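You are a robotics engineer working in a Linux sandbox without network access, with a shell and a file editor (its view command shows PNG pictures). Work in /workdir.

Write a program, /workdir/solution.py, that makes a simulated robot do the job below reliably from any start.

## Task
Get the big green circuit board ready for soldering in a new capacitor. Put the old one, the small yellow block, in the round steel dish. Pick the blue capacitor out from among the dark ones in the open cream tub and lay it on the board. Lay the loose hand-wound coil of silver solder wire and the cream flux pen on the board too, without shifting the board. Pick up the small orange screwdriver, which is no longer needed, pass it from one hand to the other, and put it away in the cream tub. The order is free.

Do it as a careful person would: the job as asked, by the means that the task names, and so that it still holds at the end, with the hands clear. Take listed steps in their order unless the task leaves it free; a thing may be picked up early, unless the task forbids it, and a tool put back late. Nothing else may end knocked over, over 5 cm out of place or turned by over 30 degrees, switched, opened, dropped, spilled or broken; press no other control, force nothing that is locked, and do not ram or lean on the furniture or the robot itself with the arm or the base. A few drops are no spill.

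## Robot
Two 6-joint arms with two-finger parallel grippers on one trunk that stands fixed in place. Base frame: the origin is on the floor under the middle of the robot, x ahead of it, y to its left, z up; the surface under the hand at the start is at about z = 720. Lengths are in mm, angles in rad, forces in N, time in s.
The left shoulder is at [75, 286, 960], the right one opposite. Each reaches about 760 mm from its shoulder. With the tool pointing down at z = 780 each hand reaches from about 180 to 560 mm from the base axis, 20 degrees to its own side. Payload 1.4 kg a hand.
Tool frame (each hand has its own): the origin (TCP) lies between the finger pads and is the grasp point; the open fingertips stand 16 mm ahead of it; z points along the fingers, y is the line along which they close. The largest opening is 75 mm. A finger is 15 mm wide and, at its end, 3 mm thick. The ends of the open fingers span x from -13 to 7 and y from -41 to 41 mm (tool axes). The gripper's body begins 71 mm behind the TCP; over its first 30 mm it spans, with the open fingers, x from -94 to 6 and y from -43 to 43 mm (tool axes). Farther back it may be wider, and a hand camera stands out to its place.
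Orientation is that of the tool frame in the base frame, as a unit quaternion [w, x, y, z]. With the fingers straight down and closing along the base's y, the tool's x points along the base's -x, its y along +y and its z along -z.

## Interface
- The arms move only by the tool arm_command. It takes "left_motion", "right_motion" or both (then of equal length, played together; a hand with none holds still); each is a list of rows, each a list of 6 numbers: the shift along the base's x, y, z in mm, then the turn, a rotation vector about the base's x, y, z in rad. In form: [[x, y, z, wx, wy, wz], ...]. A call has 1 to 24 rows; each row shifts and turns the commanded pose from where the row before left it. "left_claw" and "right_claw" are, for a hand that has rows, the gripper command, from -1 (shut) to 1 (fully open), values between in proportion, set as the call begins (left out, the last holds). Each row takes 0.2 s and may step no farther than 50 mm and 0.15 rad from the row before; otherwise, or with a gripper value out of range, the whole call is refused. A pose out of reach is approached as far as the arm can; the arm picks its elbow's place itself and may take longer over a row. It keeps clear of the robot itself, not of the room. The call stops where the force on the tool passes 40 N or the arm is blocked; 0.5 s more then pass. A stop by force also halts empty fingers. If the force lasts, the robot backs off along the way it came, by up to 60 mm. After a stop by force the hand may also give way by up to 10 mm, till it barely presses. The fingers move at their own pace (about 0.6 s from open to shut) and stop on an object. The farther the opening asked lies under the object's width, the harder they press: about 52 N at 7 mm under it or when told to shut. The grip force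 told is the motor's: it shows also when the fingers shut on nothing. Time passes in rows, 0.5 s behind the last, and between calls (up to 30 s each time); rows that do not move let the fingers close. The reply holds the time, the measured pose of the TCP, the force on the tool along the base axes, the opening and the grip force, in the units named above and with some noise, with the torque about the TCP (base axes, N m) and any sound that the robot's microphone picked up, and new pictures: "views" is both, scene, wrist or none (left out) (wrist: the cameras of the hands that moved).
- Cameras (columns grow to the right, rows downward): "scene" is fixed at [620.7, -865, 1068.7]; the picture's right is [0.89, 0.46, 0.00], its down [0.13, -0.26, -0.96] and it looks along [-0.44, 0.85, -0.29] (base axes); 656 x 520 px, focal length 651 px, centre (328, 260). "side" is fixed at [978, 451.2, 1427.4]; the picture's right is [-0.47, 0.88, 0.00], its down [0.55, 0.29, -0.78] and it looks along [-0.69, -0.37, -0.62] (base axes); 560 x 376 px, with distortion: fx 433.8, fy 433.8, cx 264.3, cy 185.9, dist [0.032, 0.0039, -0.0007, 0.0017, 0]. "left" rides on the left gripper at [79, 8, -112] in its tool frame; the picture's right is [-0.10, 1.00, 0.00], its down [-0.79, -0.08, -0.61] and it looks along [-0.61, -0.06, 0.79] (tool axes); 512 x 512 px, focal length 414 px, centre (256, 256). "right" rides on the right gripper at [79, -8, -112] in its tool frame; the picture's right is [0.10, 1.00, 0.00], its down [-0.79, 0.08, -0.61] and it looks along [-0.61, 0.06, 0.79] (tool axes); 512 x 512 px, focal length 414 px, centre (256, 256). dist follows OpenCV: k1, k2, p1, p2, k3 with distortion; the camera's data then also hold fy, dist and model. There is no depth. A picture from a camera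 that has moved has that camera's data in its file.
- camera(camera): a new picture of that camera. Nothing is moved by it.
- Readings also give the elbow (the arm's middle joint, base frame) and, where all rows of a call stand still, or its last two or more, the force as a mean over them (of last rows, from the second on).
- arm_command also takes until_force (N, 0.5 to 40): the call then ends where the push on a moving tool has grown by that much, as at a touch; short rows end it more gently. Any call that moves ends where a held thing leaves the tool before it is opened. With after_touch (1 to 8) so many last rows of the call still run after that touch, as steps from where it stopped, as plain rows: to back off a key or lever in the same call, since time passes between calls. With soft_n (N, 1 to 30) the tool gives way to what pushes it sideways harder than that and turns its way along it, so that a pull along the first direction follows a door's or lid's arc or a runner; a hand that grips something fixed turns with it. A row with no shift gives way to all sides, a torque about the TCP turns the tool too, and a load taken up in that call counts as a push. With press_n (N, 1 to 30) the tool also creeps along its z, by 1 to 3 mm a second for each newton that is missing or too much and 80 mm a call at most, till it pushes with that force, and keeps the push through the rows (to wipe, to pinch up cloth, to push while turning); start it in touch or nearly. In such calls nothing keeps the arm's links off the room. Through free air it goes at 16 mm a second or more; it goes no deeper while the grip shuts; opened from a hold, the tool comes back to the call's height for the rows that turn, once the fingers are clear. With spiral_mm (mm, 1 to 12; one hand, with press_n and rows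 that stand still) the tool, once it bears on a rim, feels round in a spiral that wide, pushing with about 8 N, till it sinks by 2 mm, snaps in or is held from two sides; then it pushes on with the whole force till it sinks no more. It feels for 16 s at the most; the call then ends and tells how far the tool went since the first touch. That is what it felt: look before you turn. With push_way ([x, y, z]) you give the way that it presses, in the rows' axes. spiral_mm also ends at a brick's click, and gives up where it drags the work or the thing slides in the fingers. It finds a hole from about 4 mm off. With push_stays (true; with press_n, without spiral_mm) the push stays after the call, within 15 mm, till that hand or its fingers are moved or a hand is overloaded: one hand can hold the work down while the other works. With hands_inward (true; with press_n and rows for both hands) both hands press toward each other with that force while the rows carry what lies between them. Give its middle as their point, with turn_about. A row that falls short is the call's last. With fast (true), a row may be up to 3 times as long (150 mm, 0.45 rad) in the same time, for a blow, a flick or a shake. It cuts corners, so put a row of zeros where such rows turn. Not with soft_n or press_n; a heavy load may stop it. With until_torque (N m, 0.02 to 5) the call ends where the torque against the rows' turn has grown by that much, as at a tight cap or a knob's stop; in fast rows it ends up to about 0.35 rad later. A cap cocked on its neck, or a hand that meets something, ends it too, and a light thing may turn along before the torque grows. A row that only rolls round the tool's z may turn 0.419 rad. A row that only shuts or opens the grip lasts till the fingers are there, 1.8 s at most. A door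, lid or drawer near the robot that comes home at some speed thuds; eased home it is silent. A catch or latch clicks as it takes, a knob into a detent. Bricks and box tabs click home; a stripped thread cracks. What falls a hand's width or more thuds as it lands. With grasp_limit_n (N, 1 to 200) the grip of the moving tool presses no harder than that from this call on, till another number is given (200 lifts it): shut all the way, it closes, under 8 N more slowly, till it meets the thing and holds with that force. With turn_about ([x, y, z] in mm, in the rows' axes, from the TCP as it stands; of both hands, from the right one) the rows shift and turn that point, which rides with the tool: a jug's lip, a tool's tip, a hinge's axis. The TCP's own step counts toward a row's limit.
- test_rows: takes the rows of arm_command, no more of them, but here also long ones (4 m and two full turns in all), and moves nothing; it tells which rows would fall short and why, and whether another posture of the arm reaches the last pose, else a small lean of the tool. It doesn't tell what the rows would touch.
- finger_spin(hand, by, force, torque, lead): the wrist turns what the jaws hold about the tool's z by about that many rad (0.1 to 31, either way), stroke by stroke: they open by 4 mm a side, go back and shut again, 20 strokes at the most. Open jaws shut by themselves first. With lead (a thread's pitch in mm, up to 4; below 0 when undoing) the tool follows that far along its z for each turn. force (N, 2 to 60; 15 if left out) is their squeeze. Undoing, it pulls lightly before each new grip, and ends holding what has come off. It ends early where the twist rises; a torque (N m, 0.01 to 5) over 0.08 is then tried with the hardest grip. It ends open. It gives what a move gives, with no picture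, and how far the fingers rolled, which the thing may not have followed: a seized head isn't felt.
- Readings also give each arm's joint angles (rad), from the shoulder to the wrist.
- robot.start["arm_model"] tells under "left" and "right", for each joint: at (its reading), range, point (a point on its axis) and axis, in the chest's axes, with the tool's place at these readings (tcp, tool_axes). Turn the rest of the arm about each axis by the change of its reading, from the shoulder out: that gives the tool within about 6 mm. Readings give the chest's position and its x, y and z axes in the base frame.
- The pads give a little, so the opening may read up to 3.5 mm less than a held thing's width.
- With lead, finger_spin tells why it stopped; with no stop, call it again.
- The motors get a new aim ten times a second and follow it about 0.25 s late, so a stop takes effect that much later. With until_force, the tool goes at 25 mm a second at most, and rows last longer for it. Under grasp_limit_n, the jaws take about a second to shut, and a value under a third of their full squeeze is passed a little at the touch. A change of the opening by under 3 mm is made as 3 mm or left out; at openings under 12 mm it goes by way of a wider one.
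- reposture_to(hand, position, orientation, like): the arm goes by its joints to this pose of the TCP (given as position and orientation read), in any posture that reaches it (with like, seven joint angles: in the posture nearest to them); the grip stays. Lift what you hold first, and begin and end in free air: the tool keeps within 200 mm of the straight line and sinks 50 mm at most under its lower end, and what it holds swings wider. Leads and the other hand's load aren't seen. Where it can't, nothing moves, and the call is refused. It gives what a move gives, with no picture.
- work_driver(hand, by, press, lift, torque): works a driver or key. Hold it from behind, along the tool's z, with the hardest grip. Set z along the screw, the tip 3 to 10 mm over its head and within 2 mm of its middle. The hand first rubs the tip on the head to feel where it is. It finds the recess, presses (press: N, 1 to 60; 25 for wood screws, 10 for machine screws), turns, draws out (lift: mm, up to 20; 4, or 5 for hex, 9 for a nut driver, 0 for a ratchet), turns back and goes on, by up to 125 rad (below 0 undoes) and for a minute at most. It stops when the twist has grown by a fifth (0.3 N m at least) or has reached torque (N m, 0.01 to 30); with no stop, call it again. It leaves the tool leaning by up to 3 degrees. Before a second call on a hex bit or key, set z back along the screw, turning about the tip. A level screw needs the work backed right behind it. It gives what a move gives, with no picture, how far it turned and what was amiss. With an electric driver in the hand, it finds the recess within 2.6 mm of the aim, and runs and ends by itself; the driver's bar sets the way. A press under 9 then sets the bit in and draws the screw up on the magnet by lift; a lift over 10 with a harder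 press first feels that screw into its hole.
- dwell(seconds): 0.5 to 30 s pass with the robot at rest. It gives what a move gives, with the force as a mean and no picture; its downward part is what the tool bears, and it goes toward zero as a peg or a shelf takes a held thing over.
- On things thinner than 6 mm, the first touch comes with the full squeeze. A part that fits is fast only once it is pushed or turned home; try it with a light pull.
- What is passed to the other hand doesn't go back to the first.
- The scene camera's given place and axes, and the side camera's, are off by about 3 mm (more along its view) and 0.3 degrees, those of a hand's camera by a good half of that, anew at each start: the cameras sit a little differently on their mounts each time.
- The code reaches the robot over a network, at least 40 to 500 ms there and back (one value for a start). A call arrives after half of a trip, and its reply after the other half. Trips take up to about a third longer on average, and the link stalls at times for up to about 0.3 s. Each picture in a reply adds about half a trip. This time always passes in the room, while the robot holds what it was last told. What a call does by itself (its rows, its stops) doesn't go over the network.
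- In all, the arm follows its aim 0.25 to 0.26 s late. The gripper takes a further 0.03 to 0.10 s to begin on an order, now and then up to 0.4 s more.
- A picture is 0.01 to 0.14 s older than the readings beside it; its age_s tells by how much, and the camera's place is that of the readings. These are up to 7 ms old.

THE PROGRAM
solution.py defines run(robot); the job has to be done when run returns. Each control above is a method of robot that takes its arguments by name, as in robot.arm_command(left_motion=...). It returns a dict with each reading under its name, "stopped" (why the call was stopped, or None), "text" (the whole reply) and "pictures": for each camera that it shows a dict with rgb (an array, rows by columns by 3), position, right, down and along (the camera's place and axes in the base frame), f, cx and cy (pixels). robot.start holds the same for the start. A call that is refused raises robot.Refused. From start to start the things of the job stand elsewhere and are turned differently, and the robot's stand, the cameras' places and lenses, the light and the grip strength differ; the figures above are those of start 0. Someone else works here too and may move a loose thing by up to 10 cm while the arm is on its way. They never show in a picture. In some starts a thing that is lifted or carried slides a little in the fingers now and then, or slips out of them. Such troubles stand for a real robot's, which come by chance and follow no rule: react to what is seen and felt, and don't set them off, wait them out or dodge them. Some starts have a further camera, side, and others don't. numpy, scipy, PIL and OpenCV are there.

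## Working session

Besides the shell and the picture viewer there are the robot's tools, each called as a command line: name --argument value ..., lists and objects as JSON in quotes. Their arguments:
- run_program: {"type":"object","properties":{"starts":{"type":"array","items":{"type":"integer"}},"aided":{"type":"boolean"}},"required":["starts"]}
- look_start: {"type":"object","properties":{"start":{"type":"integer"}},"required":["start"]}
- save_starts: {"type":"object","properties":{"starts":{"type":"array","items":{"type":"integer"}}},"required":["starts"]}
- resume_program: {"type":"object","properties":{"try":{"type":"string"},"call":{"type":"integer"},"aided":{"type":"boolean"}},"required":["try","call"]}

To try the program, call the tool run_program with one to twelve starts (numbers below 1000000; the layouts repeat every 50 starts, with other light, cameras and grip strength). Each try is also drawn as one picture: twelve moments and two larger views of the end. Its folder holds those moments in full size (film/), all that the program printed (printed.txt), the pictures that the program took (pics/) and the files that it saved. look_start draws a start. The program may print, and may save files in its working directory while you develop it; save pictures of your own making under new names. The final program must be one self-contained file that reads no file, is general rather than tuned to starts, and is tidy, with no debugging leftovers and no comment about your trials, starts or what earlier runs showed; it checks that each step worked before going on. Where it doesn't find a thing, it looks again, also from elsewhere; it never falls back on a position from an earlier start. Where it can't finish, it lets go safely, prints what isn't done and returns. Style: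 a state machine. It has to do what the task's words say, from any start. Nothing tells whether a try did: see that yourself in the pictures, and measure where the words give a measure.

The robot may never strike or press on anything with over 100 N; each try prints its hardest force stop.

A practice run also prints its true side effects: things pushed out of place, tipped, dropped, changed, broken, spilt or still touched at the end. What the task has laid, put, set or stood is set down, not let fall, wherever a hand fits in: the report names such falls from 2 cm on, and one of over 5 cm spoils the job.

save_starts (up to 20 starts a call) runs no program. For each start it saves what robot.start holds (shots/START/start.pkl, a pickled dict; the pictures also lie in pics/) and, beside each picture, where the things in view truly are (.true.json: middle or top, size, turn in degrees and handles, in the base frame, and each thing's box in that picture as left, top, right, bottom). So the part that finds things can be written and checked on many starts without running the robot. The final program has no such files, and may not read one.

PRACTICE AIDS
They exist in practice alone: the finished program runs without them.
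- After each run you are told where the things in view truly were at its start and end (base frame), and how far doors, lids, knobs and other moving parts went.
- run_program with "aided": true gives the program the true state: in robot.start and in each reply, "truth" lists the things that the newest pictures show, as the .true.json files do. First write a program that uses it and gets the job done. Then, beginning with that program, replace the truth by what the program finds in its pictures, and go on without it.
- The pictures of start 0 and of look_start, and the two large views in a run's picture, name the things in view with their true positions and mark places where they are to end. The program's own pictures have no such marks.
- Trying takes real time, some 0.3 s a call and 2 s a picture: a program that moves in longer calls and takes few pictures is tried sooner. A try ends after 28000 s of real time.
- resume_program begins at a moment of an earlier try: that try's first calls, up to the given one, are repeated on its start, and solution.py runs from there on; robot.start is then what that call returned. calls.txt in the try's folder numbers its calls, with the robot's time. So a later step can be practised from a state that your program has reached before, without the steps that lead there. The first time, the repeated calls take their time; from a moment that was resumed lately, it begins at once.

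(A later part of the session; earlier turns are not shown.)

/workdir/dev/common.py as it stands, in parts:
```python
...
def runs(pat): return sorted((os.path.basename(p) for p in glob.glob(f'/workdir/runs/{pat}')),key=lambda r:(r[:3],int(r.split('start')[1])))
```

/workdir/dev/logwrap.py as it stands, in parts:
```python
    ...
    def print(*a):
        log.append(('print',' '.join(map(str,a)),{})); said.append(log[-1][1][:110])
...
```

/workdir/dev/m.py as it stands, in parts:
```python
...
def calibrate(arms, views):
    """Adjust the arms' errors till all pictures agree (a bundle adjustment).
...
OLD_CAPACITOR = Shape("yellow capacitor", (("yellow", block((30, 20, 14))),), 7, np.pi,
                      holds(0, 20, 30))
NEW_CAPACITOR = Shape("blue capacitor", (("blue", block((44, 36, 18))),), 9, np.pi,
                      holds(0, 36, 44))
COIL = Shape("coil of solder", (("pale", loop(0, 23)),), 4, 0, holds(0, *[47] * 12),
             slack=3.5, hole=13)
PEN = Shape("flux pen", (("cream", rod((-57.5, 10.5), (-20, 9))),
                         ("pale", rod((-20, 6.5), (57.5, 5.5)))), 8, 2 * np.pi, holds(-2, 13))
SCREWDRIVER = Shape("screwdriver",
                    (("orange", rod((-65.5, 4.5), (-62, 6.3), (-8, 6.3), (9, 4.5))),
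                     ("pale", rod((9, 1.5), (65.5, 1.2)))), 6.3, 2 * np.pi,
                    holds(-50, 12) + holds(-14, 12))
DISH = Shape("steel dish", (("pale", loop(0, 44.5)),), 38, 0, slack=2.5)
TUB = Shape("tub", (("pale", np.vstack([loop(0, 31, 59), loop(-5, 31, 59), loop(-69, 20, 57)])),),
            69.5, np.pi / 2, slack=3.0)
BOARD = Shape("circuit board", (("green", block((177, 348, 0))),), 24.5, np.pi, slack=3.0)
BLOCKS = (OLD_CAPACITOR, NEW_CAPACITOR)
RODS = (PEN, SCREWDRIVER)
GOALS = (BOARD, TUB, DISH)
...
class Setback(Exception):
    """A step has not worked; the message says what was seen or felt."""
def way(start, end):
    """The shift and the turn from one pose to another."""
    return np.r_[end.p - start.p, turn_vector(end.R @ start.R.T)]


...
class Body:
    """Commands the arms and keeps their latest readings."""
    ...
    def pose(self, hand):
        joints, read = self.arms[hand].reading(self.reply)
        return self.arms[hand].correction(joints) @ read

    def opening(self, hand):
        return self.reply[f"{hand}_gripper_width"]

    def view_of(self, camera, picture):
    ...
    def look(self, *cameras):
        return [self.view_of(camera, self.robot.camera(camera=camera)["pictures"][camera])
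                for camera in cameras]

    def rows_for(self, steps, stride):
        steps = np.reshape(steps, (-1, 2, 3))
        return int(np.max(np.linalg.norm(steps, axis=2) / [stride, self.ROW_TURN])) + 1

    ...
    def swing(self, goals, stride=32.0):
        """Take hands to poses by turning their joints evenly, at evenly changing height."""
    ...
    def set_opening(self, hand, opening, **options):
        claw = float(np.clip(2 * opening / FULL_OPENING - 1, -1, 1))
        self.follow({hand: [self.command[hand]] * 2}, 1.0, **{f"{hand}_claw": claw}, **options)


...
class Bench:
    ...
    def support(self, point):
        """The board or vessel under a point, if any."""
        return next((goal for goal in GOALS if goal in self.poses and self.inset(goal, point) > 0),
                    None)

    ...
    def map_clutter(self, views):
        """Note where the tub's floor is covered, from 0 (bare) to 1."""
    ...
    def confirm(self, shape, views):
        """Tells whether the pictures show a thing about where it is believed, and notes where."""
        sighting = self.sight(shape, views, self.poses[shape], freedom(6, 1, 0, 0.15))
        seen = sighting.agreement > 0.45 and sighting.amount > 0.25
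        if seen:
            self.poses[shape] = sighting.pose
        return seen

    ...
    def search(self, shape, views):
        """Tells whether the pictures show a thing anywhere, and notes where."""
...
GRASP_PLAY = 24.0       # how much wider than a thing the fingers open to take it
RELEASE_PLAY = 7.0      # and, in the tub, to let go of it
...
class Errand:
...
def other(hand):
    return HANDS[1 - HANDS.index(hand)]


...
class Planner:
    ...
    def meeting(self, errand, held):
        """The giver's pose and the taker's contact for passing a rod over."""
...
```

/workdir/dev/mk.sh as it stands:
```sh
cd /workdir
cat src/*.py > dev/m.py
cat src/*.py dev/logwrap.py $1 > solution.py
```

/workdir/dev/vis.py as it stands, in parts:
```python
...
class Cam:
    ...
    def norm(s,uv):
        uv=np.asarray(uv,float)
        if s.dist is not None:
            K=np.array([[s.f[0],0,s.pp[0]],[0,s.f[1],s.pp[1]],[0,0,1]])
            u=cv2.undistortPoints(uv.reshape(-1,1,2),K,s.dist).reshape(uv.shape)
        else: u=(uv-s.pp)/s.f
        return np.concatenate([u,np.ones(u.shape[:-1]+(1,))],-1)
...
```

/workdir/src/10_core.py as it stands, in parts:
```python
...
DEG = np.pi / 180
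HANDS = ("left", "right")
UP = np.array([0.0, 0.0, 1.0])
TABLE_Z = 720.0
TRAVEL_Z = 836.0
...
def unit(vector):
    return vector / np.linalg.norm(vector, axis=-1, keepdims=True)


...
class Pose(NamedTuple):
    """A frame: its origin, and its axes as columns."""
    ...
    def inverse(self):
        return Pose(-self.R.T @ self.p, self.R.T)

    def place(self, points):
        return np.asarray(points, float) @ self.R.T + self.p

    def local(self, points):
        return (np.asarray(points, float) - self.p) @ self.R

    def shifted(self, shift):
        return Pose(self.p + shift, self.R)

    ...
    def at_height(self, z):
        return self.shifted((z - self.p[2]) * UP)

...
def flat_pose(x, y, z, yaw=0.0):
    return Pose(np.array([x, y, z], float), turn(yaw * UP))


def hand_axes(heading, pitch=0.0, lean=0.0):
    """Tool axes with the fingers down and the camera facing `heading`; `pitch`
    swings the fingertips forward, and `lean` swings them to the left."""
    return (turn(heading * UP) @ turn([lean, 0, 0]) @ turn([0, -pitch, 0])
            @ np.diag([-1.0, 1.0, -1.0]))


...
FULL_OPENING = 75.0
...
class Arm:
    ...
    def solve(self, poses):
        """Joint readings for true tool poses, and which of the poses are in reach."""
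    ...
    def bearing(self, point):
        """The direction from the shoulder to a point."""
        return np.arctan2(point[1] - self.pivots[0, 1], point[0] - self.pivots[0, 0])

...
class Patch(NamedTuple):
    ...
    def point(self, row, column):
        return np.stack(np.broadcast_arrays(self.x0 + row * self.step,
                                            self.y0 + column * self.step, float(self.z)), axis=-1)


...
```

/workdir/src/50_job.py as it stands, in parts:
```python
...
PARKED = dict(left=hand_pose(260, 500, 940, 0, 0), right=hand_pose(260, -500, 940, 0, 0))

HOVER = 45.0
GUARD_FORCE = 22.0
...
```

```bash
cd /workdir/src && python - <<'E'
s=open('50_job.py').read()
head=s[:s.index('HOVER = 45.0')]
s=head+'''HOVER = 45.0            # from how high the hand looks at a thing
GUARD_FORCE = 22.0
MAX_SETBACKS = 6


class State(enum.Enum):
    SURVEY = enum.auto()
    CHOOSE = enum.auto()
    FIND = enum.auto()
    AIM = enum.auto()
    GRASP = enum.auto()
    PASS_OVER = enum.auto()
    CARRY = enum.auto()
    SET_DOWN = enum.auto()
    CHECK = enum.auto()
    RECOVER = enum.auto()
    REVIEW = enum.auto()
    FINISH = enum.auto()
    DONE = enum.auto()


class Job:
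    """Each state is the method of its name and returns the next state."""

    def __init__(self, robot):
        self.body = Body(robot)
        self.bench = Bench()
        self.planner = Planner(self.body.arms, self.bench)
        self.errands = [Errand(OLD_CAPACITOR, DISH), Errand(COIL, BOARD, station=90),
                        Errand(NEW_CAPACITOR, BOARD, station=15), Errand(PEN, BOARD, station=-90),
                        Errand(SCREWDRIVER, TUB, pass_over=True)]
        self.errand = None
        self.plan = None    # the contact that is to be made next
        self.held = None    # the contact by which a hand holds the thing

    def run(self):
        state = State.SURVEY
        while state is not State.DONE:
            try:
                state = getattr(self, state.name.lower())()
            except Setback as setback:
                print(f"{self.errand.thing.name}: {setback}")
                state = State.RECOVER

    # Motions

    def steer(self, hand, goal, gently=True):
        """One move toward a pose.  Returns the shift that is still lacking."""
        options = dict(stride=5.0, until_force=GUARD_FORCE) if gently else dict(stride=12.0)
        free = self.body.steer(hand, goal, **options)
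        self.check_hold()
        if not free:
            raise Setback(self.body.reply["stopped"])
        return goal.p - self.body.pose(hand).p

    def settle(self, hand, goal):
        """Go to a pose in free air, making up for what the soft arm trails."""
        for _ in range(3):
            lacking = np.linalg.norm(self.steer(hand, goal))
            if lacking < 3:
                return
        if lacking > 8:
            raise Setback("the hand is held back on its way")

    def feel(self, hand, goal):
        """Go on to a pose in short steps, till a touch.  Returns the way that is left."""
        line = goal.p - self.body.pose(hand).p
        length, ahead = np.linalg.norm(line), unit(line)
        for left in [step for step in (54, 38, 23, 11, 5) if step < length - 8] + [0]:
            short = self.steer(hand, goal.shifted(-left * ahead)) @ ahead
            if short > 4:
                break
        return left + short

    def rise(self, hand, z=TRAVEL_Z):
        """Go straight up, in short steps while among things."""
        start = self.body.pose(hand)
        for step in (12, 12, 16, 24, 32, 60, 60):
            height = self.body.pose(hand).p[2]
            if height < z - 6:
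                self.steer(hand, start.at_height(min(height + step, z)), gently=False)

    def travel(self, goals):
        for hand in goals:
            self.rise(hand)
        goals = {hand: goal for hand, goal in goals.items()
                 if self.body.rows_for(way(self.body.pose(hand), goal), 20) > 1}
        free = not goals or self.body.swing(goals)
        self.check_hold()
        if not free:
            raise Setback(self.body.reply["stopped"])

    def reach(self, hand, goal):
        """Take one hand to a pose, with the other out of its way."""
        self.travel({other(hand): PARKED[other(hand)]})
        self.travel({hand: goal})

    def close_on(self, contact):
        """Shut the fingers.  Tells whether they stopped on something of the right width."""
        self.body.set_opening(contact.hand, 0)
        return abs(self.body.opening(contact.hand) - contact.hold.width) < 4 + contact.hold.width / 10

    def check_hold(self):
        if self.held and self.body.opening(self.held.hand) < 4:
            self.bench.poses[self.errand.thing] = (self.body.pose(self.held.hand)
                                                   @ self.held.grip.inverse())
            self.held = None
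            raise Setback("it has slipped from the fingers")

    # Looking

    def views_from(self, hand):
        return self.body.look(hand, *self.body.fixed_cameras)

    def views_of_bench(self):
        views = []
        for stop in SURVEY:
            self.travel(stop)
            views += self.body.look(*HANDS)
        return views

    def views_of_place(self, point):
        """Pictures from three sides of a place, by the hand that is nearer to it."""
        hand = "left" if point[1] > 0 else "right"
        arm, views = self.body.arms[hand], []
        self.rise(hand)
        self.body.set_opening(hand, FULL_OPENING)
        for side in (-50, 0, 50):
            heading = arm.bearing(point) + side * DEG
            options = [Pose(flat_pose(*point[:2], 880, heading).place([-back, 0, 0]),
                            hand_axes(heading, pitch * DEG))
                       for back, pitch in ((-15, 0), (10, 10), (40, 20), (75, 30))]
            reached = arm.solve(options)[1]
            if reached.any():
                self.reach(hand, options[reached.argmax()])
                views += self.body.look(hand)
        return views + self.body.look(*self.body.fixed_cameras)

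    def in_place(self, errand):
        return self.bench.support(self.bench.poses[errand.thing].p) is errand.goal

    # States

    def survey(self):
        body, bench = self.body, self.bench
        views = [body.view_of(*item) for item in body.robot.start["pictures"].items()]
        views += self.views_of_bench()
        calibrate(list(body.arms.values()), views)
        for shape in GOALS + tuple(errand.thing for errand in self.errands):
            bench.search(shape, views)
        bench.level = np.median([pose.p[2] - shape.height for shape, pose in bench.poses.items()
                                 if shape in (TUB, BOARD, OLD_CAPACITOR) + RODS] or [TABLE_Z])
        bench.map_clutter(views)
        return State.CHOOSE

    def choose(self):
        self.errand = next((errand for errand in self.errands
                            if not errand.done and errand.setbacks < MAX_SETBACKS), None)
        if self.errand is None:
            return State.REVIEW
        known = {self.errand.thing, self.errand.goal} <= self.bench.poses.keys()
        return State.AIM if known and not self.errand.setbacks else State.FIND

    def find(self):
        thing, bench = self.errand.thing, self.bench
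        if thing in bench.poses and bench.search(thing, self.views_of_place(bench.poses[thing].p)):
            return State.AIM
        self.travel(PARKED)
        views = self.body.look(*self.body.fixed_cameras) + self.views_of_bench()
        for shape in (self.errand.goal, thing):
            if not bench.search(shape, views):
                raise Setback(f"the {shape.name} is not in sight")
        return State.AIM

    def aim(self):
        thing = self.errand.thing
        self.plan = plan = self.planner.grasp(self.errand)
        self.reach(plan.hand, plan.tool.at_height(TRAVEL_Z))
        self.body.set_opening(plan.hand, plan.hold.width + GRASP_PLAY)
        self.settle(plan.hand, plan.tool.shifted(HOVER * UP))
        expected = self.bench.poses[thing]
        if not self.bench.confirm(thing, self.views_from(plan.hand)[:1]):
            raise Setback("it is no longer where it was")
        change = self.bench.poses[thing] @ expected.inverse()
        self.plan = plan._replace(thing=change @ plan.thing, tool=change @ plan.tool)
        return State.GRASP

    def grasp(self):
        plan = self.plan
        press = 0 if self.errand.thing in BLOCKS else 3
        if self.feel(plan.hand, plan.tool.shifted(-press * UP)) > press + 6:
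            raise Setback("the fingers met something above it")
        if not self.close_on(plan):
            raise Setback("the fingers did not close on it")
        reached = self.body.pose(plan.hand)
        grip = Pose(plan.thing.local(reached.p), plan.grip.R)
        grip = grip.shifted(-grip.R[:, 1] * (grip.R[:, 1] @ grip.p))
        self.held = plan._replace(thing=reached @ grip.inverse(), tool=reached)
        self.rise(plan.hand)
        return self.onward()

    def onward(self):
        return State.PASS_OVER if self.errand.pass_over and not self.errand.taker else State.CARRY

    def pass_over(self):
        body, giver = self.body, self.held.hand
        offer, taking = self.planner.meeting(self.errand, self.held)
        self.reach(giver, offer)
        self.settle(giver, offer)
        body.set_opening(taking.hand, 40)
        back = -taking.tool.R[:, 2]
        self.travel({taking.hand: taking.tool.shifted(90 * back)})
        self.settle(taking.hand, taking.tool.shifted(40 * back))
        body.look(*HANDS, *body.fixed_cameras)
        self.feel(taking.hand, taking.tool)
        if not self.close_on(taking):
            body.set_opening(taking.hand, 40)
            body.steer(taking.hand, taking.tool.shifted(90 * back))
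            raise Setback("the other hand did not close on it")
        self.held, self.errand.taker = taking, taking.hand
        body.set_opening(giver, 40)
        self.steer(giver, offer.shifted(-90 * offer.R[:, 2]), gently=False)
        return State.CARRY

    def carry(self):
        self.plan = plan = self.planner.set_down(self.errand, self.held)
        self.reach(plan.hand, plan.tool.at_height(TRAVEL_Z))
        self.views_from(plan.hand)
        return State.SET_DOWN

    def set_down(self):
        plan, body = self.plan, self.body
        self.settle(plan.hand, plan.tool.at_height(TRAVEL_Z - 24))
        if self.feel(plan.hand, plan.tool) > 15:
            raise Setback("the hand met something above its place")
        self.bench.poses[self.errand.thing] = plan.thing
        self.held = None
        play = RELEASE_PLAY if self.errand.goal is TUB else GRASP_PLAY
        body.set_opening(plan.hand, body.opening(plan.hand) + RELEASE_PLAY)
        body.set_opening(plan.hand, plan.hold.width + play)
        self.rise(plan.hand, plan.tool.p[2] + HOVER)
        return State.CHECK

    def check(self):
        views = self.views_from(self.plan.hand)
        self.bench.confirm(self.errand.thing, views[:1])
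        self.rise(self.plan.hand)
        self.errand.done = True
        return State.CHOOSE

    def recover(self):
        self.errand.setbacks += 1
        if self.held and self.errand.setbacks < MAX_SETBACKS:
            return self.onward()
        if self.plan:
            self.body.set_opening(self.plan.hand, self.plan.hold.width + GRASP_PLAY)
        self.held = self.errand.taker = None
        return State.CHOOSE

    def review(self):
        for goal in GOALS:
            views = self.views_of_place(self.bench.poses[goal].p)
            for errand in self.errands:
                if errand.goal is goal and not self.bench.confirm(errand.thing, views):
                    print("unconfirmed", errand.thing.name)
        return State.FINISH

    def finish(self):
        self.travel(PARKED)
        for errand in self.errands:
            if not errand.done:
                print(f"Not done: the {errand.thing.name} is not at the {errand.goal.name}.")
        return State.DONE


def run(robot):
    Job(robot).run()
'''
open('50_job.py','w').write(s)
E
cd ../dev; sh mk.sh
```

```text
(no output)
```

run_program --starts '[0,2,3,4,5,7,8,9]' --aided true

```text
start 0: the program ran to its end; ended at 396 s after 307 calls; force stops 0; side effects: none; picture: runs/010_start0/film.png
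truly, at the start (base frame, mm): yellow film capacitor middle [381.0, -271.0, 727.0], turned -3.0 degrees; steel dish middle [497.0, -177.0, 745.0], turned 11.0 degrees; blue film capacitor middle [305.0, -71.0, 752.0], turned -138.0 degrees; green circuit board middle [289.0, 226.0, 731.0], turned 172.0 degrees; hand coil of solder middle [489.0, 421.0, 728.0], turned 95.0 degrees; flux pen middle [205.0, -319.0, 728.0], turned 99.0 degrees; orange screwdriver middle [342.0, -389.0, 726.0], turned 18.0 degrees; open parts tub middle [275.0, -102.0, 755.0], turned -178.0 degrees; brown four microfarad capacitor middle [313.0, -151.0, 755.0], turned -106.0 degrees; black one microfarad capacitor middle [263.0, -152.0, 752.0], turned -96.0 degrees; brown five microfarad capacitor middle [304.0, -149.0, 734.0], turned -98.0 degrees; black two microfarad capacitor middle [259.0, -155.0, 733.0], turned -93.0 degrees; black point-three microfarad capacitor middle [306.0, -102.0, 732.0], turned -176.0 degrees; black eight microfarad capacitor middle [299.0, -61.0, 733.0], turned -178.0 degrees; black wire offcut middle [473.0, -214.0, 726.0]; black one-point-five microfarad capacitor middle [236.0, -84.0, 730.0], turned -88.0 degrees
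truly, at the end (base frame, mm): yellow film capacitor middle [498.0, -176.0, 735.0], turned 45.0 degrees; steel dish middle [497.0, -177.0, 745.0], turned 11.0 degrees; blue film capacitor middle [295.0, 245.0, 754.0], turned 83.0 degrees; green circuit board middle [289.0, 226.0, 731.0], turned 172.0 degrees; hand coil of solder middle [323.0, 330.0, 742.0], turned 31.0 degrees; flux pen middle [205.0, -319.0, 728.0], turned 99.0 degrees; orange screwdriver middle [216.0, -95.0, 729.0], turned -91.0 degrees; open parts tub middle [273.0, -101.0, 755.0], turned -179.0 degrees; black one microfarad capacitor middle [262.0, -151.0, 752.0], turned -96.0 degrees; black two microfarad capacitor middle [258.0, -154.0, 733.0], turned -93.0 degrees; forty-seven ohm resistor middle [500.0, 543.0, 725.0], turned -82.0 degrees; brown four microfarad capacitor middle [311.0, -150.0, 755.0], turned -106.0 degrees; brown five microfarad capacitor middle [302.0, -148.0, 734.0], turned -98.0 degrees; black one-point-five microfarad capacitor middle [237.0, -83.0, 730.0], turned -92.0 degrees; black point-three microfarad capacitor middle [305.0, -101.0, 732.0], turned -176.0 degrees; board brush middle [559.0, 615.0, 728.0], turned 2.0 degrees
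truly, parts that move: long-nose pliers handle turns from 0 (shut) to 32 (open) degrees: -0 at the start, -0 to -0 on the way, -0 at the end; solder pump button slides from 0 (shut) to 3 (open) mm: -0 at the start, -0 to -0 on the way, -0 at the end; wire strippers handle turns from 0 (shut) to 32 (open) degrees: -0 at the start, -0 to -0 on the way, -0 at the end
['flux pen: no hand can take it and bring it to its place', 'flux pen: the hand is held back on its way', 'flux pen: no hand can take it and bring it to its place', 'flux pen: no hand can take it and bring it to its place', 'flux pen: no hand can take it and bring it to its place', 'flux pen: no hand can take it and bring it to its place', 'unconfirmed yellow capacitor', 'Not done: the flux pen is not at the circuit board.']

start 2: the program ran to its end; ended at 412 s after 304 calls; force stops 0; side effects: none; picture: runs/010_start2/film.png
truly, at the start (base frame, mm): yellow film capacitor middle [497.0, -376.0, 727.0], turned -133.0 degrees; steel dish middle [610.0, -224.0, 744.0], turned 108.0 degrees; blue film capacitor middle [427.0, -99.0, 752.0], turned -155.0 degrees; green circuit board middle [419.0, 241.0, 731.0], turned 180.0 degrees; hand coil of solder middle [593.0, 296.0, 728.0], turned -107.0 degrees; flux pen middle [336.0, -308.0, 728.0], turned 82.0 degrees; orange screwdriver middle [467.0, -509.0, 726.0], turned -140.0 degrees; open parts tub middle [389.0, -120.0, 755.0], turned 165.0 degrees; black one-point-five microfarad capacitor middle [357.0, -91.0, 730.0], turned -105.0 degrees; black eight microfarad capacitor middle [424.0, -87.0, 733.0], turned 165.0 degrees; black one microfarad capacitor middle [363.0, -164.0, 752.0], turned -113.0 degrees; black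 two microfarad capacitor middle [358.0, -166.0, 733.0], turned -110.0 degrees; black point-three microfarad capacitor middle [418.0, -129.0, 732.0], turned 167.0 degrees; brown four microfarad capacitor middle [411.0, -178.0, 755.0], turned -123.0 degrees; brown five microfarad capacitor middle [403.0, -173.0, 734.0], turned -115.0 degrees; red test probe middle [580.0, -26.0, 731.0], turned -74.0 degrees
truly, at the end (base frame, mm): yellow film capacitor middle [615.0, -223.0, 735.0], turned -179.0 degrees; steel dish middle [610.0, -224.0, 744.0], turned 108.0 degrees; blue film capacitor middle [422.0, 263.0, 754.0], turned -173.0 degrees; green circuit board middle [419.0, 241.0, 731.0], turned 180.0 degrees; hand coil of solder middle [395.0, 330.0, 745.0], turned -180.0 degrees; flux pen middle [402.0, 144.0, 762.0], turned -126.0 degrees; orange screwdriver middle [332.0, -110.0, 729.0], turned 86.0 degrees; open parts tub middle [389.0, -120.0, 755.0], turned 165.0 degrees; black one microfarad capacitor middle [363.0, -164.0, 752.0], turned -113.0 degrees; brown four microfarad capacitor middle [411.0, -178.0, 755.0], turned -123.0 degrees; forty-seven ohm resistor middle [600.0, 493.0, 725.0], turned -82.0 degrees; black two microfarad capacitor middle [358.0, -166.0, 733.0], turned -110.0 degrees; brown five microfarad capacitor middle [403.0, -173.0, 734.0], turned -115.0 degrees; black wire offcut middle [573.0, -264.0, 726.0]
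truly, parts that move: long-nose pliers handle turns from 0 (shut) to 32 (open) degrees: -0 at the start, -0 to -0 on the way, -0 at the end; solder pump button slides from 0 (shut) to 3 (open) mm: -0 at the start, -0 to -0 on the way, -0 at the end; wire strippers handle turns from 0 (shut) to 32 (open) degrees: -0 at the start, -0 to -0 on the way, -0 at the end
['yellow capacitor: the fingers met something above it', 'unconfirmed flux pen', 'unconfirmed yellow capacitor']

start 3: the program ran to its end; ended at 408 s after 326 calls; force stops 0; side effects: none; picture: runs/010_start3/film.png
truly, at the start (base frame, mm): yellow film capacitor middle [449.0, -399.0, 727.0], turned -74.0 degrees; steel dish middle [559.0, -238.0, 744.0], turned -10.0 degrees; blue film capacitor middle [342.0, -65.0, 752.0], turned -60.0 degrees; green circuit board middle [328.0, 234.0, 731.0], turned -163.0 degrees; hand coil of solder middle [531.0, 326.0, 728.0], turned -86.0 degrees; flux pen middle [297.0, -429.0, 728.0], turned -62.0 degrees; orange screwdriver middle [400.0, -281.0, 726.0], turned 45.0 degrees; open parts tub middle [366.0, -101.0, 755.0], turned -101.0 degrees; black one-point-five microfarad capacitor middle [340.0, -135.0, 730.0], turned -10.0 degrees; black one microfarad capacitor middle [412.0, -124.0, 752.0], turned -18.0 degrees; black eight microfarad capacitor middle [331.0, -69.0, 733.0], turned -100.0 degrees; black two microfarad capacitor middle [414.0, -128.0, 733.0], turned -15.0 degrees; brown four microfarad capacitor middle [422.0, -75.0, 755.0], turned -28.0 degrees; black point-three microfarad capacitor middle [372.0, -71.0, 732.0], turned -98.0 degrees; brown five microfarad capacitor middle [418.0, -83.0, 734.0],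 turned -20.0 degrees; black wire offcut middle [523.0, -264.0, 726.0]
truly, at the end (base frame, mm): yellow film capacitor middle [562.0, -239.0, 735.0], turned 0.0 degrees; steel dish middle [559.0, -238.0, 744.0], turned -10.0 degrees; blue film capacitor middle [320.0, 224.0, 757.0], turned -124.0 degrees; green circuit board middle [328.0, 234.0, 731.0], turned -163.0 degrees; hand coil of solder middle [282.0, 307.0, 745.0], turned -150.0 degrees; flux pen middle [352.0, 151.0, 761.0], turned 86.0 degrees; open parts tub middle [366.0, -101.0, 755.0], turned -101.0 degrees; forty-seven ohm resistor middle [550.0, 493.0, 725.0], turned -82.0 degrees; rusty flat file middle [615.0, -444.0, 726.0], turned 164.0 degrees; black wire offcut middle [523.0, -264.0, 726.0]; green nine-volt battery middle [620.0, 498.0, 728.0], turned -100.0 degrees; board brush middle [609.0, 565.0, 728.0], turned 2.0 degrees; red screwdriver middle [713.0, -418.0, 736.0], turned -6.0 degrees; black one-point-five microfarad capacitor middle [340.0, -135.0, 730.0], turned -12.0 degrees
truly, parts that move: wire strippers handle turns from 0 (shut) to 32 (open) degrees: -0 at the start, -0 to -0 on the way, -0 at the end; solder pump button slides from 0 (shut) to 3 (open) mm: -0 at the start, -0 to -0 on the way, -0 at the end; long-nose pliers handle turns from 0 (shut) to 32 (open) degrees: -0 at the start, -0 to -0 on the way, -0 at the end
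['yellow capacitor: the fingers met something above it', 'flux pen: the hand met something above its place', 'screwdriver: the hand met something above its place', 'unconfirmed flux pen', 'unconfirmed screwdriver', 'unconfirmed yellow capacitor']

start 4: the program ran to its end; ended at 462 s after 352 calls; force stops 0; side effects: none; picture: runs/010_start4/film.png
truly, at the start (base frame, mm): yellow film capacitor middle [414.0, -221.0, 727.0], turned -94.0 degrees; steel dish middle [563.0, -214.0, 744.0], turned 155.0 degrees; blue film capacitor middle [356.0, -28.0, 752.0], turned 159.0 degrees; green circuit board middle [364.0, 359.0, 731.0], turned 167.0 degrees; hand coil of solder middle [541.0, 304.0, 728.0], turned -90.0 degrees; flux pen middle [381.0, -348.0, 728.0], turned 64.0 degrees; orange screwdriver middle [263.0, -329.0, 726.0], turned 49.0 degrees; open parts tub middle [315.0, -15.0, 755.0], turned 119.0 degrees; brown four microfarad capacitor middle [289.0, -71.0, 755.0], turned -169.0 degrees; black one microfarad capacitor middle [265.0, -27.0, 752.0], turned -159.0 degrees; black one-point-five microfarad capacitor middle [313.0, 28.0, 730.0], turned -151.0 degrees; brown five microfarad capacitor middle [287.0, -62.0, 734.0], turned -161.0 degrees; black two microfarad capacitor middle [261.0, -25.0, 733.0], turned -156.0 degrees; black point-three microfarad capacitor middle [329.0, -42.0, 732.0], turned 121.0 degrees; black eight microfarad capacitor middle [363.0, -18.0, 733.0], turned 119.0 degrees; black wire offcut middle [523.0, -214.0, 726.0]
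truly, at the end (base frame, mm): yellow film capacitor middle [570.0, -211.0, 735.0], turned 179.0 degrees; steel dish middle [563.0, -214.0, 744.0], turned 155.0 degrees; blue film capacitor middle [370.0, 377.0, 755.0], turned -120.0 degrees; green circuit board middle [364.0, 359.0, 731.0], turned 167.0 degrees; hand coil of solder middle [365.0, 434.0, 746.0], turned -150.0 degrees; flux pen middle [326.0, 266.0, 763.0], turned 46.0 degrees; orange screwdriver middle [294.0, -19.0, 729.0], turned -61.0 degrees; open parts tub middle [315.0, -15.0, 755.0], turned 119.0 degrees; forty-seven ohm resistor middle [550.0, 543.0, 725.0], turned -82.0 degrees; green nine-volt battery middle [620.0, 548.0, 728.0], turned -100.0 degrees; rusty flat file middle [615.0, -394.0, 726.0], turned 164.0 degrees; board brush middle [609.0, 615.0, 728.0], turned 2.0 degrees; copper wire coil middle [646.0, 386.0, 775.0], turned -72.0 degrees; black wire offcut middle [523.0, -214.0, 726.0]; red screwdriver middle [713.0, -368.0, 736.0], turned -6.0 degrees
truly, parts that move: long-nose pliers handle turns from 0 (shut) to 32 (open) degrees: -0 at the start, -0 to -0 on the way, -0 at the end; wire strippers handle turns from 0 (shut) to 32 (open) degrees: -0 at the start, -0 to -0 on the way, -0 at the end; solder pump button slides from 0 (shut) to 3 (open) mm: -0 at the start, -0 to -0 on the way, -0 at the end; crocodile clip jaw turns from 0 (shut) to 24 (open) degrees: -0 at the start, -0 to -0 on the way, -0 at the end
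['yellow capacitor: it is no longer where it was', 'flux pen: the hand met something above its place', 'flux pen: the hand met something above its place', 'flux pen: the hand met something above its place', 'unconfirmed flux pen', 'unconfirmed yellow capacitor']

start 5: the program ran to its end; ended at 396 s after 286 calls; force stops 0; side effects: none; picture: runs/010_start5/film.png
truly, at the start (base frame, mm): yellow film capacitor middle [429.0, -272.0, 727.0], turned 70.0 degrees; steel dish middle [528.0, -146.0, 747.0], turned 85.0 degrees; blue film capacitor middle [319.0, -85.0, 752.0], turned -143.0 degrees; green circuit board middle [286.0, 228.0, 731.0], turned 0.0 degrees; hand coil of solder middle [484.0, 394.0, 728.0], turned -122.0 degrees; flux pen middle [331.0, -263.0, 728.0], turned -37.0 degrees; orange screwdriver middle [339.0, -430.0, 726.0], turned 51.0 degrees; open parts tub middle [286.0, -113.0, 755.0], turned 176.0 degrees; black eight microfarad capacitor middle [314.0, -74.0, 733.0], turned 177.0 degrees; black one-point-five microfarad capacitor middle [249.0, -91.0, 730.0], turned -93.0 degrees; black point-three microfarad capacitor middle [317.0, -116.0, 732.0], turned 179.0 degrees; black one microfarad capacitor middle [269.0, -161.0, 752.0], turned -101.0 degrees; brown four microfarad capacitor middle [319.0, -165.0, 755.0], turned -111.0 degrees; red test probe middle [480.0, 24.0, 731.0], turned -74.0 degrees; black two microfarad capacitor middle [265.0, -164.0, 733.0], turned -98.0 degrees; brown five microfarad capacitor middle [310.0, -162.0, 734.0], turned -103.0 degrees
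truly, at the end (base frame, mm): yellow film capacitor middle [521.0, -141.0, 738.0], turned 98.0 degrees; steel dish middle [526.0, -147.0, 747.0], turned 84.0 degrees; blue film capacitor middle [277.0, 248.0, 757.0], turned -118.0 degrees; green circuit board middle [283.0, 234.0, 731.0], turned -1.0 degrees; hand coil of solder middle [301.0, 306.0, 757.0], turned -47.0 degrees; flux pen middle [284.0, 136.0, 748.0], turned 46.0 degrees; orange screwdriver middle [230.0, -111.0, 729.0], turned 97.0 degrees; open parts tub middle [286.0, -113.0, 755.0], turned 176.0 degrees; forty-seven ohm resistor middle [500.0, 543.0, 725.0], turned -82.0 degrees; green nine-volt battery middle [570.0, 548.0, 728.0], turned -100.0 degrees; rusty flat file middle [565.0, -394.0, 726.0], turned 164.0 degrees; copper wire coil middle [596.0, 386.0, 775.0], turned -72.0 degrees; board brush middle [559.0, 615.0, 728.0], turned 2.0 degrees; brown four microfarad capacitor middle [319.0, -165.0, 755.0], turned -112.0 degrees; black one microfarad capacitor middle [269.0, -161.0, 752.0], turned -102.0 degrees; black two microfarad capacitor middle [265.0, -164.0, 733.0], turned -99.0 degrees
truly, parts that move: long-nose pliers handle turns from 0 (shut) to 32 (open) degrees: -0 at the start, -0 to -0 on the way, -0 at the end; solder pump button slides from 0 (shut) to 3 (open) mm: -0 at the start, -0 to -0 on the way, -0 at the end; wire strippers handle turns from 0 (shut) to 32 (open) degrees: -0 at the start, -0 to -0 on the way, -0 at the end; solder pump plunger slides from 0 (shut) to 32 (open) mm: -0 at the start, -0 to -0 on the way, -0 at the end
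['yellow capacitor: the hand met something above its place', 'unconfirmed coil of solder', 'unconfirmed flux pen']

start 7: the program ran to its end; ended at 447 s after 302 calls; force stops 0; side effects: none; picture: runs/010_start7/film.png
truly, at the start (base frame, mm): yellow film capacitor middle [475.0, -367.0, 727.0], turned -120.0 degrees; steel dish middle [555.0, -220.0, 745.0], turned -155.0 degrees; blue film capacitor middle [288.0, -65.0, 752.0], turned -36.0 degrees; green circuit board middle [375.0, 223.0, 731.0], turned -1.0 degrees; hand coil of solder middle [528.0, 276.0, 728.0], turned -73.0 degrees; flux pen middle [388.0, -287.0, 728.0], turned 180.0 degrees; orange screwdriver middle [277.0, -374.0, 726.0], turned -62.0 degrees; open parts tub middle [325.0, -88.0, 755.0], turned -77.0 degrees; brown four microfarad capacitor middle [365.0, -41.0, 755.0], turned -4.0 degrees; black one-point-five microfarad capacitor middle [315.0, -130.0, 730.0], turned 14.0 degrees; black point-three microfarad capacitor middle [318.0, -58.0, 732.0], turned -74.0 degrees; black eight microfarad capacitor middle [279.0, -73.0, 733.0], turned -76.0 degrees; black one microfarad capacitor middle [376.0, -90.0, 752.0], turned 6.0 degrees; brown five microfarad capacitor middle [365.0, -51.0, 734.0], turned 4.0 degrees; black two microfarad capacitor middle [380.0, -93.0, 733.0], turned 9.0 degrees; black wire offcut middle [523.0, -264.0, 726.0]
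truly, at the end (base frame, mm): yellow film capacitor middle [555.0, -216.0, 736.0], turned -83.0 degrees; steel dish middle [555.0, -220.0, 745.0], turned -155.0 degrees; blue film capacitor middle [370.0, 207.0, 755.0], turned -115.0 degrees; green circuit board middle [374.0, 224.0, 731.0], turned -2.0 degrees; hand coil of solder middle [404.0, 318.0, 759.0], turned 1.0 degrees; flux pen middle [380.0, 131.0, 748.0], turned -115.0 degrees; orange screwdriver middle [350.0, -141.0, 729.0], turned -154.0 degrees; open parts tub middle [327.0, -86.0, 755.0], turned -75.0 degrees; forty-seven ohm resistor middle [550.0, 493.0, 725.0], turned -82.0 degrees; rusty flat file middle [615.0, -444.0, 726.0], turned 164.0 degrees; black wire offcut middle [523.0, -264.0, 726.0]; green nine-volt battery middle [620.0, 498.0, 728.0], turned -100.0 degrees; board brush middle [609.0, 565.0, 728.0], turned 2.0 degrees; red screwdriver middle [713.0, -418.0, 736.0], turned -6.0 degrees; black one-point-five microfarad capacitor middle [319.0, -129.0, 730.0], turned 15.0 degrees; copper wire coil middle [646.0, 336.0, 775.0], turned -72.0 degrees
truly, parts that move: long-nose pliers handle turns from 0 (shut) to 32 (open) degrees: -0 at the start, -0 to -0 on the way, -0 at the end; wire strippers handle turns from 0 (shut) to 32 (open) degrees: -0 at the start, -0 to -0 on the way, -0 at the end; solder pump button slides from 0 (shut) to 3 (open) mm: -0 at the start, -0 to -0 on the way, -0 at the end
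['flux pen: the hand met something above its place', 'screwdriver: the hand met something above its place', 'unconfirmed screwdriver']

start 8: the program ran to its end; ended at 450 s after 300 calls; force stops 0; side effects: none; picture: runs/010_start8/film.png
truly, at the start (base frame, mm): yellow film capacitor middle [425.0, -160.0, 727.0], turned 83.0 degrees; steel dish middle [509.0, -136.0, 744.0], turned -23.0 degrees; blue film capacitor middle [266.0, -22.0, 752.0], turned -71.0 degrees; green circuit board middle [302.0, 402.0, 731.0], turned -6.0 degrees; hand coil of solder middle [488.0, 383.0, 728.0], turned -54.0 degrees; flux pen middle [239.0, -225.0, 728.0], turned -155.0 degrees; orange screwdriver middle [275.0, -311.0, 726.0], turned -175.0 degrees; open parts tub middle [283.0, -62.0, 755.0], turned -111.0 degrees; black eight microfarad capacitor middle [254.0, -24.0, 733.0], turned -111.0 degrees; brown four microfarad capacitor middle [343.0, -46.0, 755.0], turned -39.0 degrees; black point-three microfarad capacitor middle [295.0, -34.0, 732.0], turned -109.0 degrees; red test probe middle [480.0, 74.0, 731.0], turned -74.0 degrees; brown five microfarad capacitor middle [337.0, -54.0, 734.0], turned -31.0 degrees; ring magnifier middle [516.0, 222.0, 732.0], turned -90.0 degrees; black one microfarad capacitor middle [324.0, -93.0, 752.0], turned -29.0 degrees; black one-point-five microfarad capacitor middle [251.0, -91.0, 730.0], turned -21.0 degrees
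truly, at the end (base frame, mm): yellow film capacitor middle [505.0, -128.0, 735.0], turned 88.0 degrees; steel dish middle [507.0, -137.0, 744.0], turned -23.0 degrees; blue film capacitor middle [297.0, 413.0, 757.0], turned 57.0 degrees; green circuit board middle [302.0, 402.0, 731.0], turned -6.0 degrees; hand coil of solder middle [335.0, 498.0, 759.0], turned 9.0 degrees; flux pen middle [239.0, -225.0, 728.0], turned -155.0 degrees; orange screwdriver middle [301.0, -76.0, 729.0], turned 71.0 degrees; open parts tub middle [283.0, -62.0, 755.0], turned -111.0 degrees; forty-seven ohm resistor middle [500.0, 593.0, 725.0], turned -82.0 degrees; copper wire coil middle [596.0, 436.0, 775.0], turned -72.0 degrees; green nine-volt battery middle [570.0, 598.0, 728.0], turned -100.0 degrees; rusty flat file middle [565.0, -344.0, 726.0], turned 164.0 degrees; grey wire coil middle [602.0, 388.0, 775.0], turned -63.0 degrees; grey cable hank middle [598.0, 414.0, 749.0], turned -73.0 degrees; board brush middle [559.0, 665.0, 728.0], turned 2.0 degrees; red screwdriver middle [663.0, -318.0, 736.0], turned -6.0 degrees
truly, parts that move: long-nose pliers handle turns from 0 (shut) to 32 (open) degrees: -0 at the start, -0 to -0 on the way, -0 at the end; solder pump button slides from 0 (shut) to 3 (open) mm: -0 at the start, -0 to -0 on the way, -0 at the end; crocodile clip jaw turns from 0 (shut) to 24 (open) degrees: -0 at the start, -0 to -0 on the way, -0 at the end; wire strippers handle turns from 0 (shut) to 32 (open) degrees: -0 at the start, -0 to -0 on the way, -0 at the end; solder pump plunger slides from 0 (shut) to 32 (open) mm: -0 at the start, -0 to -0 on the way, -0 at the end
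['flux pen: no hand can take it and bring it to its place', 'flux pen: no hand can take it and bring it to its place', 'flux pen: no hand can take it and bring it to its place', 'flux pen: no hand can take it and bring it to its place', 'flux pen: no hand can take it and bring it to its place', 'flux pen: no hand can take it and bring it to its place', 'screwdriver: it is no longer where it was', 'unconfirmed flux pen']

start 9: the program ran to its end; ended at 396 s after 316 calls; force stops 0; side effects: none; picture: runs/010_start9/film.png
truly, at the start (base frame, mm): yellow film capacitor middle [473.0, -344.0, 727.0], turned 80.0 degrees; steel dish middle [563.0, -170.0, 745.0], turned 35.0 degrees; blue film capacitor middle [303.0, -99.0, 752.0], turned -69.0 degrees; green circuit board middle [354.0, 239.0, 731.0], turned 170.0 degrees; hand coil of solder middle [550.0, 339.0, 728.0], turned 103.0 degrees; flux pen middle [324.0, -308.0, 728.0], turned 169.0 degrees; orange screwdriver middle [382.0, -421.0, 726.0], turned 127.0 degrees; open parts tub middle [321.0, -138.0, 755.0], turned -109.0 degrees; black one microfarad capacitor middle [363.0, -167.0, 752.0], turned -27.0 degrees; black two microfarad capacitor middle [365.0, -171.0, 733.0], turned -24.0 degrees; brown four microfarad capacitor middle [380.0, -120.0, 755.0], turned -37.0 degrees; black one-point-five microfarad capacitor middle [290.0, -168.0, 730.0], turned -19.0 degrees; brown five microfarad capacitor middle [375.0, -128.0, 734.0], turned -29.0 degrees; black point-three microfarad capacitor middle [332.0, -109.0, 732.0], turned -107.0 degrees; black eight microfarad capacitor middle [291.0, -101.0, 733.0], turned -109.0 degrees; black wire offcut middle [523.0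, -214.0, 726.0]
truly, at the end (base frame, mm): yellow film capacitor middle [564.0, -169.0, 735.0], turned -3.0 degrees; steel dish middle [563.0, -170.0, 744.0], turned 35.0 degrees; blue film capacitor middle [355.0, 258.0, 755.0], turned 62.0 degrees; green circuit board middle [353.0, 238.0, 731.0], turned 172.0 degrees; hand coil of solder middle [389.0, 349.0, 742.0], turned 41.0 degrees; flux pen middle [320.0, 140.0, 763.0], turned -135.0 degrees; orange screwdriver middle [343.0, -141.0, 729.0], turned 74.0 degrees; open parts tub middle [321.0, -138.0, 755.0], turned -109.0 degrees; forty-seven ohm resistor middle [550.0, 543.0, 725.0], turned -82.0 degrees; black one-point-five microfarad capacitor middle [290.0, -168.0, 730.0], turned -19.0 degrees; black one microfarad capacitor middle [364.0, -167.0, 752.0], turned -26.0 degrees; green nine-volt battery middle [620.0, 548.0, 728.0], turned -100.0 degrees; rusty flat file middle [615.0, -394.0, 726.0], turned 164.0 degrees; board brush middle [609.0, 615.0, 728.0], turned 2.0 degrees; copper wire coil middle [646.0, 386.0, 775.0], turned -72.0 degrees; red screwdriver middle [713.0, -368.0, 736.0], turned -6.0 degrees
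truly, parts that move: long-nose pliers handle turns from 0 (shut) to 32 (open) degrees: -0 at the start, -0 to -0 on the way, -0 at the end; solder pump button slides from 0 (shut) to 3 (open) mm: -0 at the start, -0 to -0 on the way, -0 at the end
['yellow capacitor: the hand met something above its place', 'flux pen: the hand met something above its place', 'flux pen: the hand met something above its place', 'flux pen: the hand met something above its place']
```

```bash
cd /workdir/dev && cat > why.py <<'E'
# the calls before each setback whose text matches
from tr import *
import subprocess
for run in runs(sys.argv[1]):
    out=subprocess.run(['python','tr.py',run,'0'],capture_output=True,text=True).stdout.splitlines()
    out=[l for l in out if ' cam ' not in l and ' fit ' not in l]
    hits=[i for i,l in enumerate(out) if l.startswith('!!') and sys.argv[2] in l][:int(sys.argv[4]) if len(sys.argv)>4 else 1]
    for i in hits: print(run,[l for l in out[:i] if l.startswith('==')][-1]); print(*out[i-int(sys.argv[3]):i],sep='\n')
E
python why.py '010*' 'met some' 4; python why.py '010_start0' 'held back' 5;  python why.py '010_start[37]' 'screwdriver: the hand met' 5
```

```text
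010_start2 == grasp yellow capacitor (490 -385 738)
26 r 2 (-5 1 -4) uf -> (488.8 -384.2 781.0) F (4 -0 -0) w43.9  T(497 -376 727)
27 r 1 (2 0 3) uf -> (487.2 -383.0 780.9) F (-2 1 -0) w43.9  T(497 -376 727)
== grasp yellow capacitor (490 -385 738)
31 r 5 (1 -1 -20) uf -> (492.7 -384.5 766.5) F (-1 1 2) w43.9  T(497 -376 727)
010_start3 == grasp yellow capacitor (446 -396 738)
27 r 1 (-4 1 -2) uf -> (444.4 -393.7 780.2) F (-3 1 2) w43.9  T(449 -399 727)
28 r 1 (2 -0 4) uf -> (444.3 -394.3 782.1) F (-3 1 -0) w43.9  T(449 -399 727)
== grasp yellow capacitor (446 -396 738)
32 r 5 (1 -1 -21) uf -> (449.1 -395.9 767.3) F (0 1 2) w43.9  T(449 -399 727)
010_start4 == set_down flux pen (315 252 775)
214 r 1 (0 -2 -2) uf -> (314.4 250.3 802.1) F (2 4 -0) w10.3  T(322 263 791)
215 r 3 (1 2 10) uf -> (315.1 252.3 807.2) F (-2 -5 -2) w10.3  T(323 265 796)
216 r 2 (0 0 -9) uf -> (315.0 250.6 795.8) F (-2 -4 -0) w10.3  T(322 264 784)
217 r 3 (0 2 -10) uf -> (316.8 255.1 793.7) F (2 4 0) w10.3  T(324 268 782)
010_start5 == set_down yellow capacitor (528 -145 748)
44 r 6 (2 3 -27) uf -> (531.8 -144.5 816.4) F (1 -0 1) w18.9  T(527 -140 811)
45 r 2 (-4 -1 -4) uf -> (527.4 -144.8 807.6) F (2 0 1) w18.9  T(522 -140 802)
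46 r 1 (1 -0 4) uf -> (526.0 -145.6 807.5) F (-7 -1 -0) w18.9  T(521 -140 802)
47 r 5 (1 0 -21) uf -> (529.7 -144.1 793.8) F (1 -0 1) w18.9  T(525 -139 788)
010_start7 == set_down flux pen (381 127 760)
165 r 6 (-2 2 -28) uf -> (380.7 128.1 814.8) F (1 1 1) w10.4  T(383 131 804)
166 r 1 (0 -1 -3) uf -> (379.6 125.4 808.1) F (-0 0 1) w10.4  T(382 129 797)
167 r 1 (2 1 4) uf -> (380.7 127.6 811.3) F (-5 -6 -1) w10.4  T(383 131 800)
168 r 3 (0 -0 -13) uf -> (381.7 128.8 804.1) F (-0 -1 2) w10.4  T(384 133 793)
010_start9 == set_down yellow capacitor (556 -166 750)
45 r 6 (3 4 -27) uf -> (560.2 -163.3 817.1) F (0 0 2) w19.1  T(571 -168 806)
46 r 2 (-4 -3 -5) uf -> (554.7 -165.8 807.0) F (2 1 1) w19.1  T(565 -169 796)
47 r 2 (2 -0 5) uf -> (554.2 -165.9 807.7) F (-5 -1 -1) w19.1  T(564 -170 796)
48 r 5 (1 -0 -20) uf -> (558.9 -165.0 796.4) F (-0 1 3) w19.1  T(570 -169 786)
010_start0 == aim flux pen (292 247 769)
159 r 22 (-7 -3 -42)  -> (203.5 -310.0 870.3) F (0 0 2) w74.9  T(205 -319 728)
160 r 2 (0 0 0)  -> (203.3 -310.3 870.0) F (2 1 2) w36.9  T(205 -319 728)
161 r 18 (1 -9 -86) uf -> (203.7 -311.6 870.2) F (2 -1 2) w36.9  T(205 -319 728)
162 r 18 (1 -8 -87) uf -> (203.7 -311.6 870.2) F (2 -0 2) w36.9  T(205 -319 728)
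163 r 18 (1 -8 -87) uf -> (203.7 -311.6 870.2) F (1 1 2) w36.9  T(205 -319 728)
010_start3 == set_down screwdriver (300 -142 739)
== set_down screwdriver (300 -142 739)
266 l 6 (2 -1 -26) uf -> (301.5 -144.7 815.8) F (-1 0 2) w12.8  T(353 -160 810)
267 l 1 (-2 3 -4) uf -> (300.5 -142.0 808.9) F (4 -6 1) w12.8  T(352 -157 802)
268 l 1 (-1 -0 3) uf -> (299.0 -141.4 808.3) F (1 1 0) w12.8  T(351 -156 801)
269 l 4 (0 -0 -15) uf -> (298.8 -143.6 800.3) F (-0 0 2) w12.8  T(351 -159 794)
010_start7 == set_down screwdriver (359 -137 744)
239 l 1 (-0 1 -3) uf -> (359.5 -136.5 811.9) F (-4 3 1) w12.2  T(353 -139 804)
240 l 3 (-0 -0 -13) uf -> (359.8 -137.3 797.8) F (1 -2 3) w12.2  T(354 -139 790)
241 l 4 (-0 1 -15) uf -> (358.8 -136.7 783.1) F (-0 1 1) w12.2  T(353 -139 776)
242 l 4 (1 0 -16) uf -> (357.0 -133.3 763.2) F (-4 5 2) w12.2  T(350 -136 756)
243 l 2 (2 -3 -8) uf -> (358.9 -138.6 759.6) F (-5 6 2) w12.2  T(354 -140 752)
```

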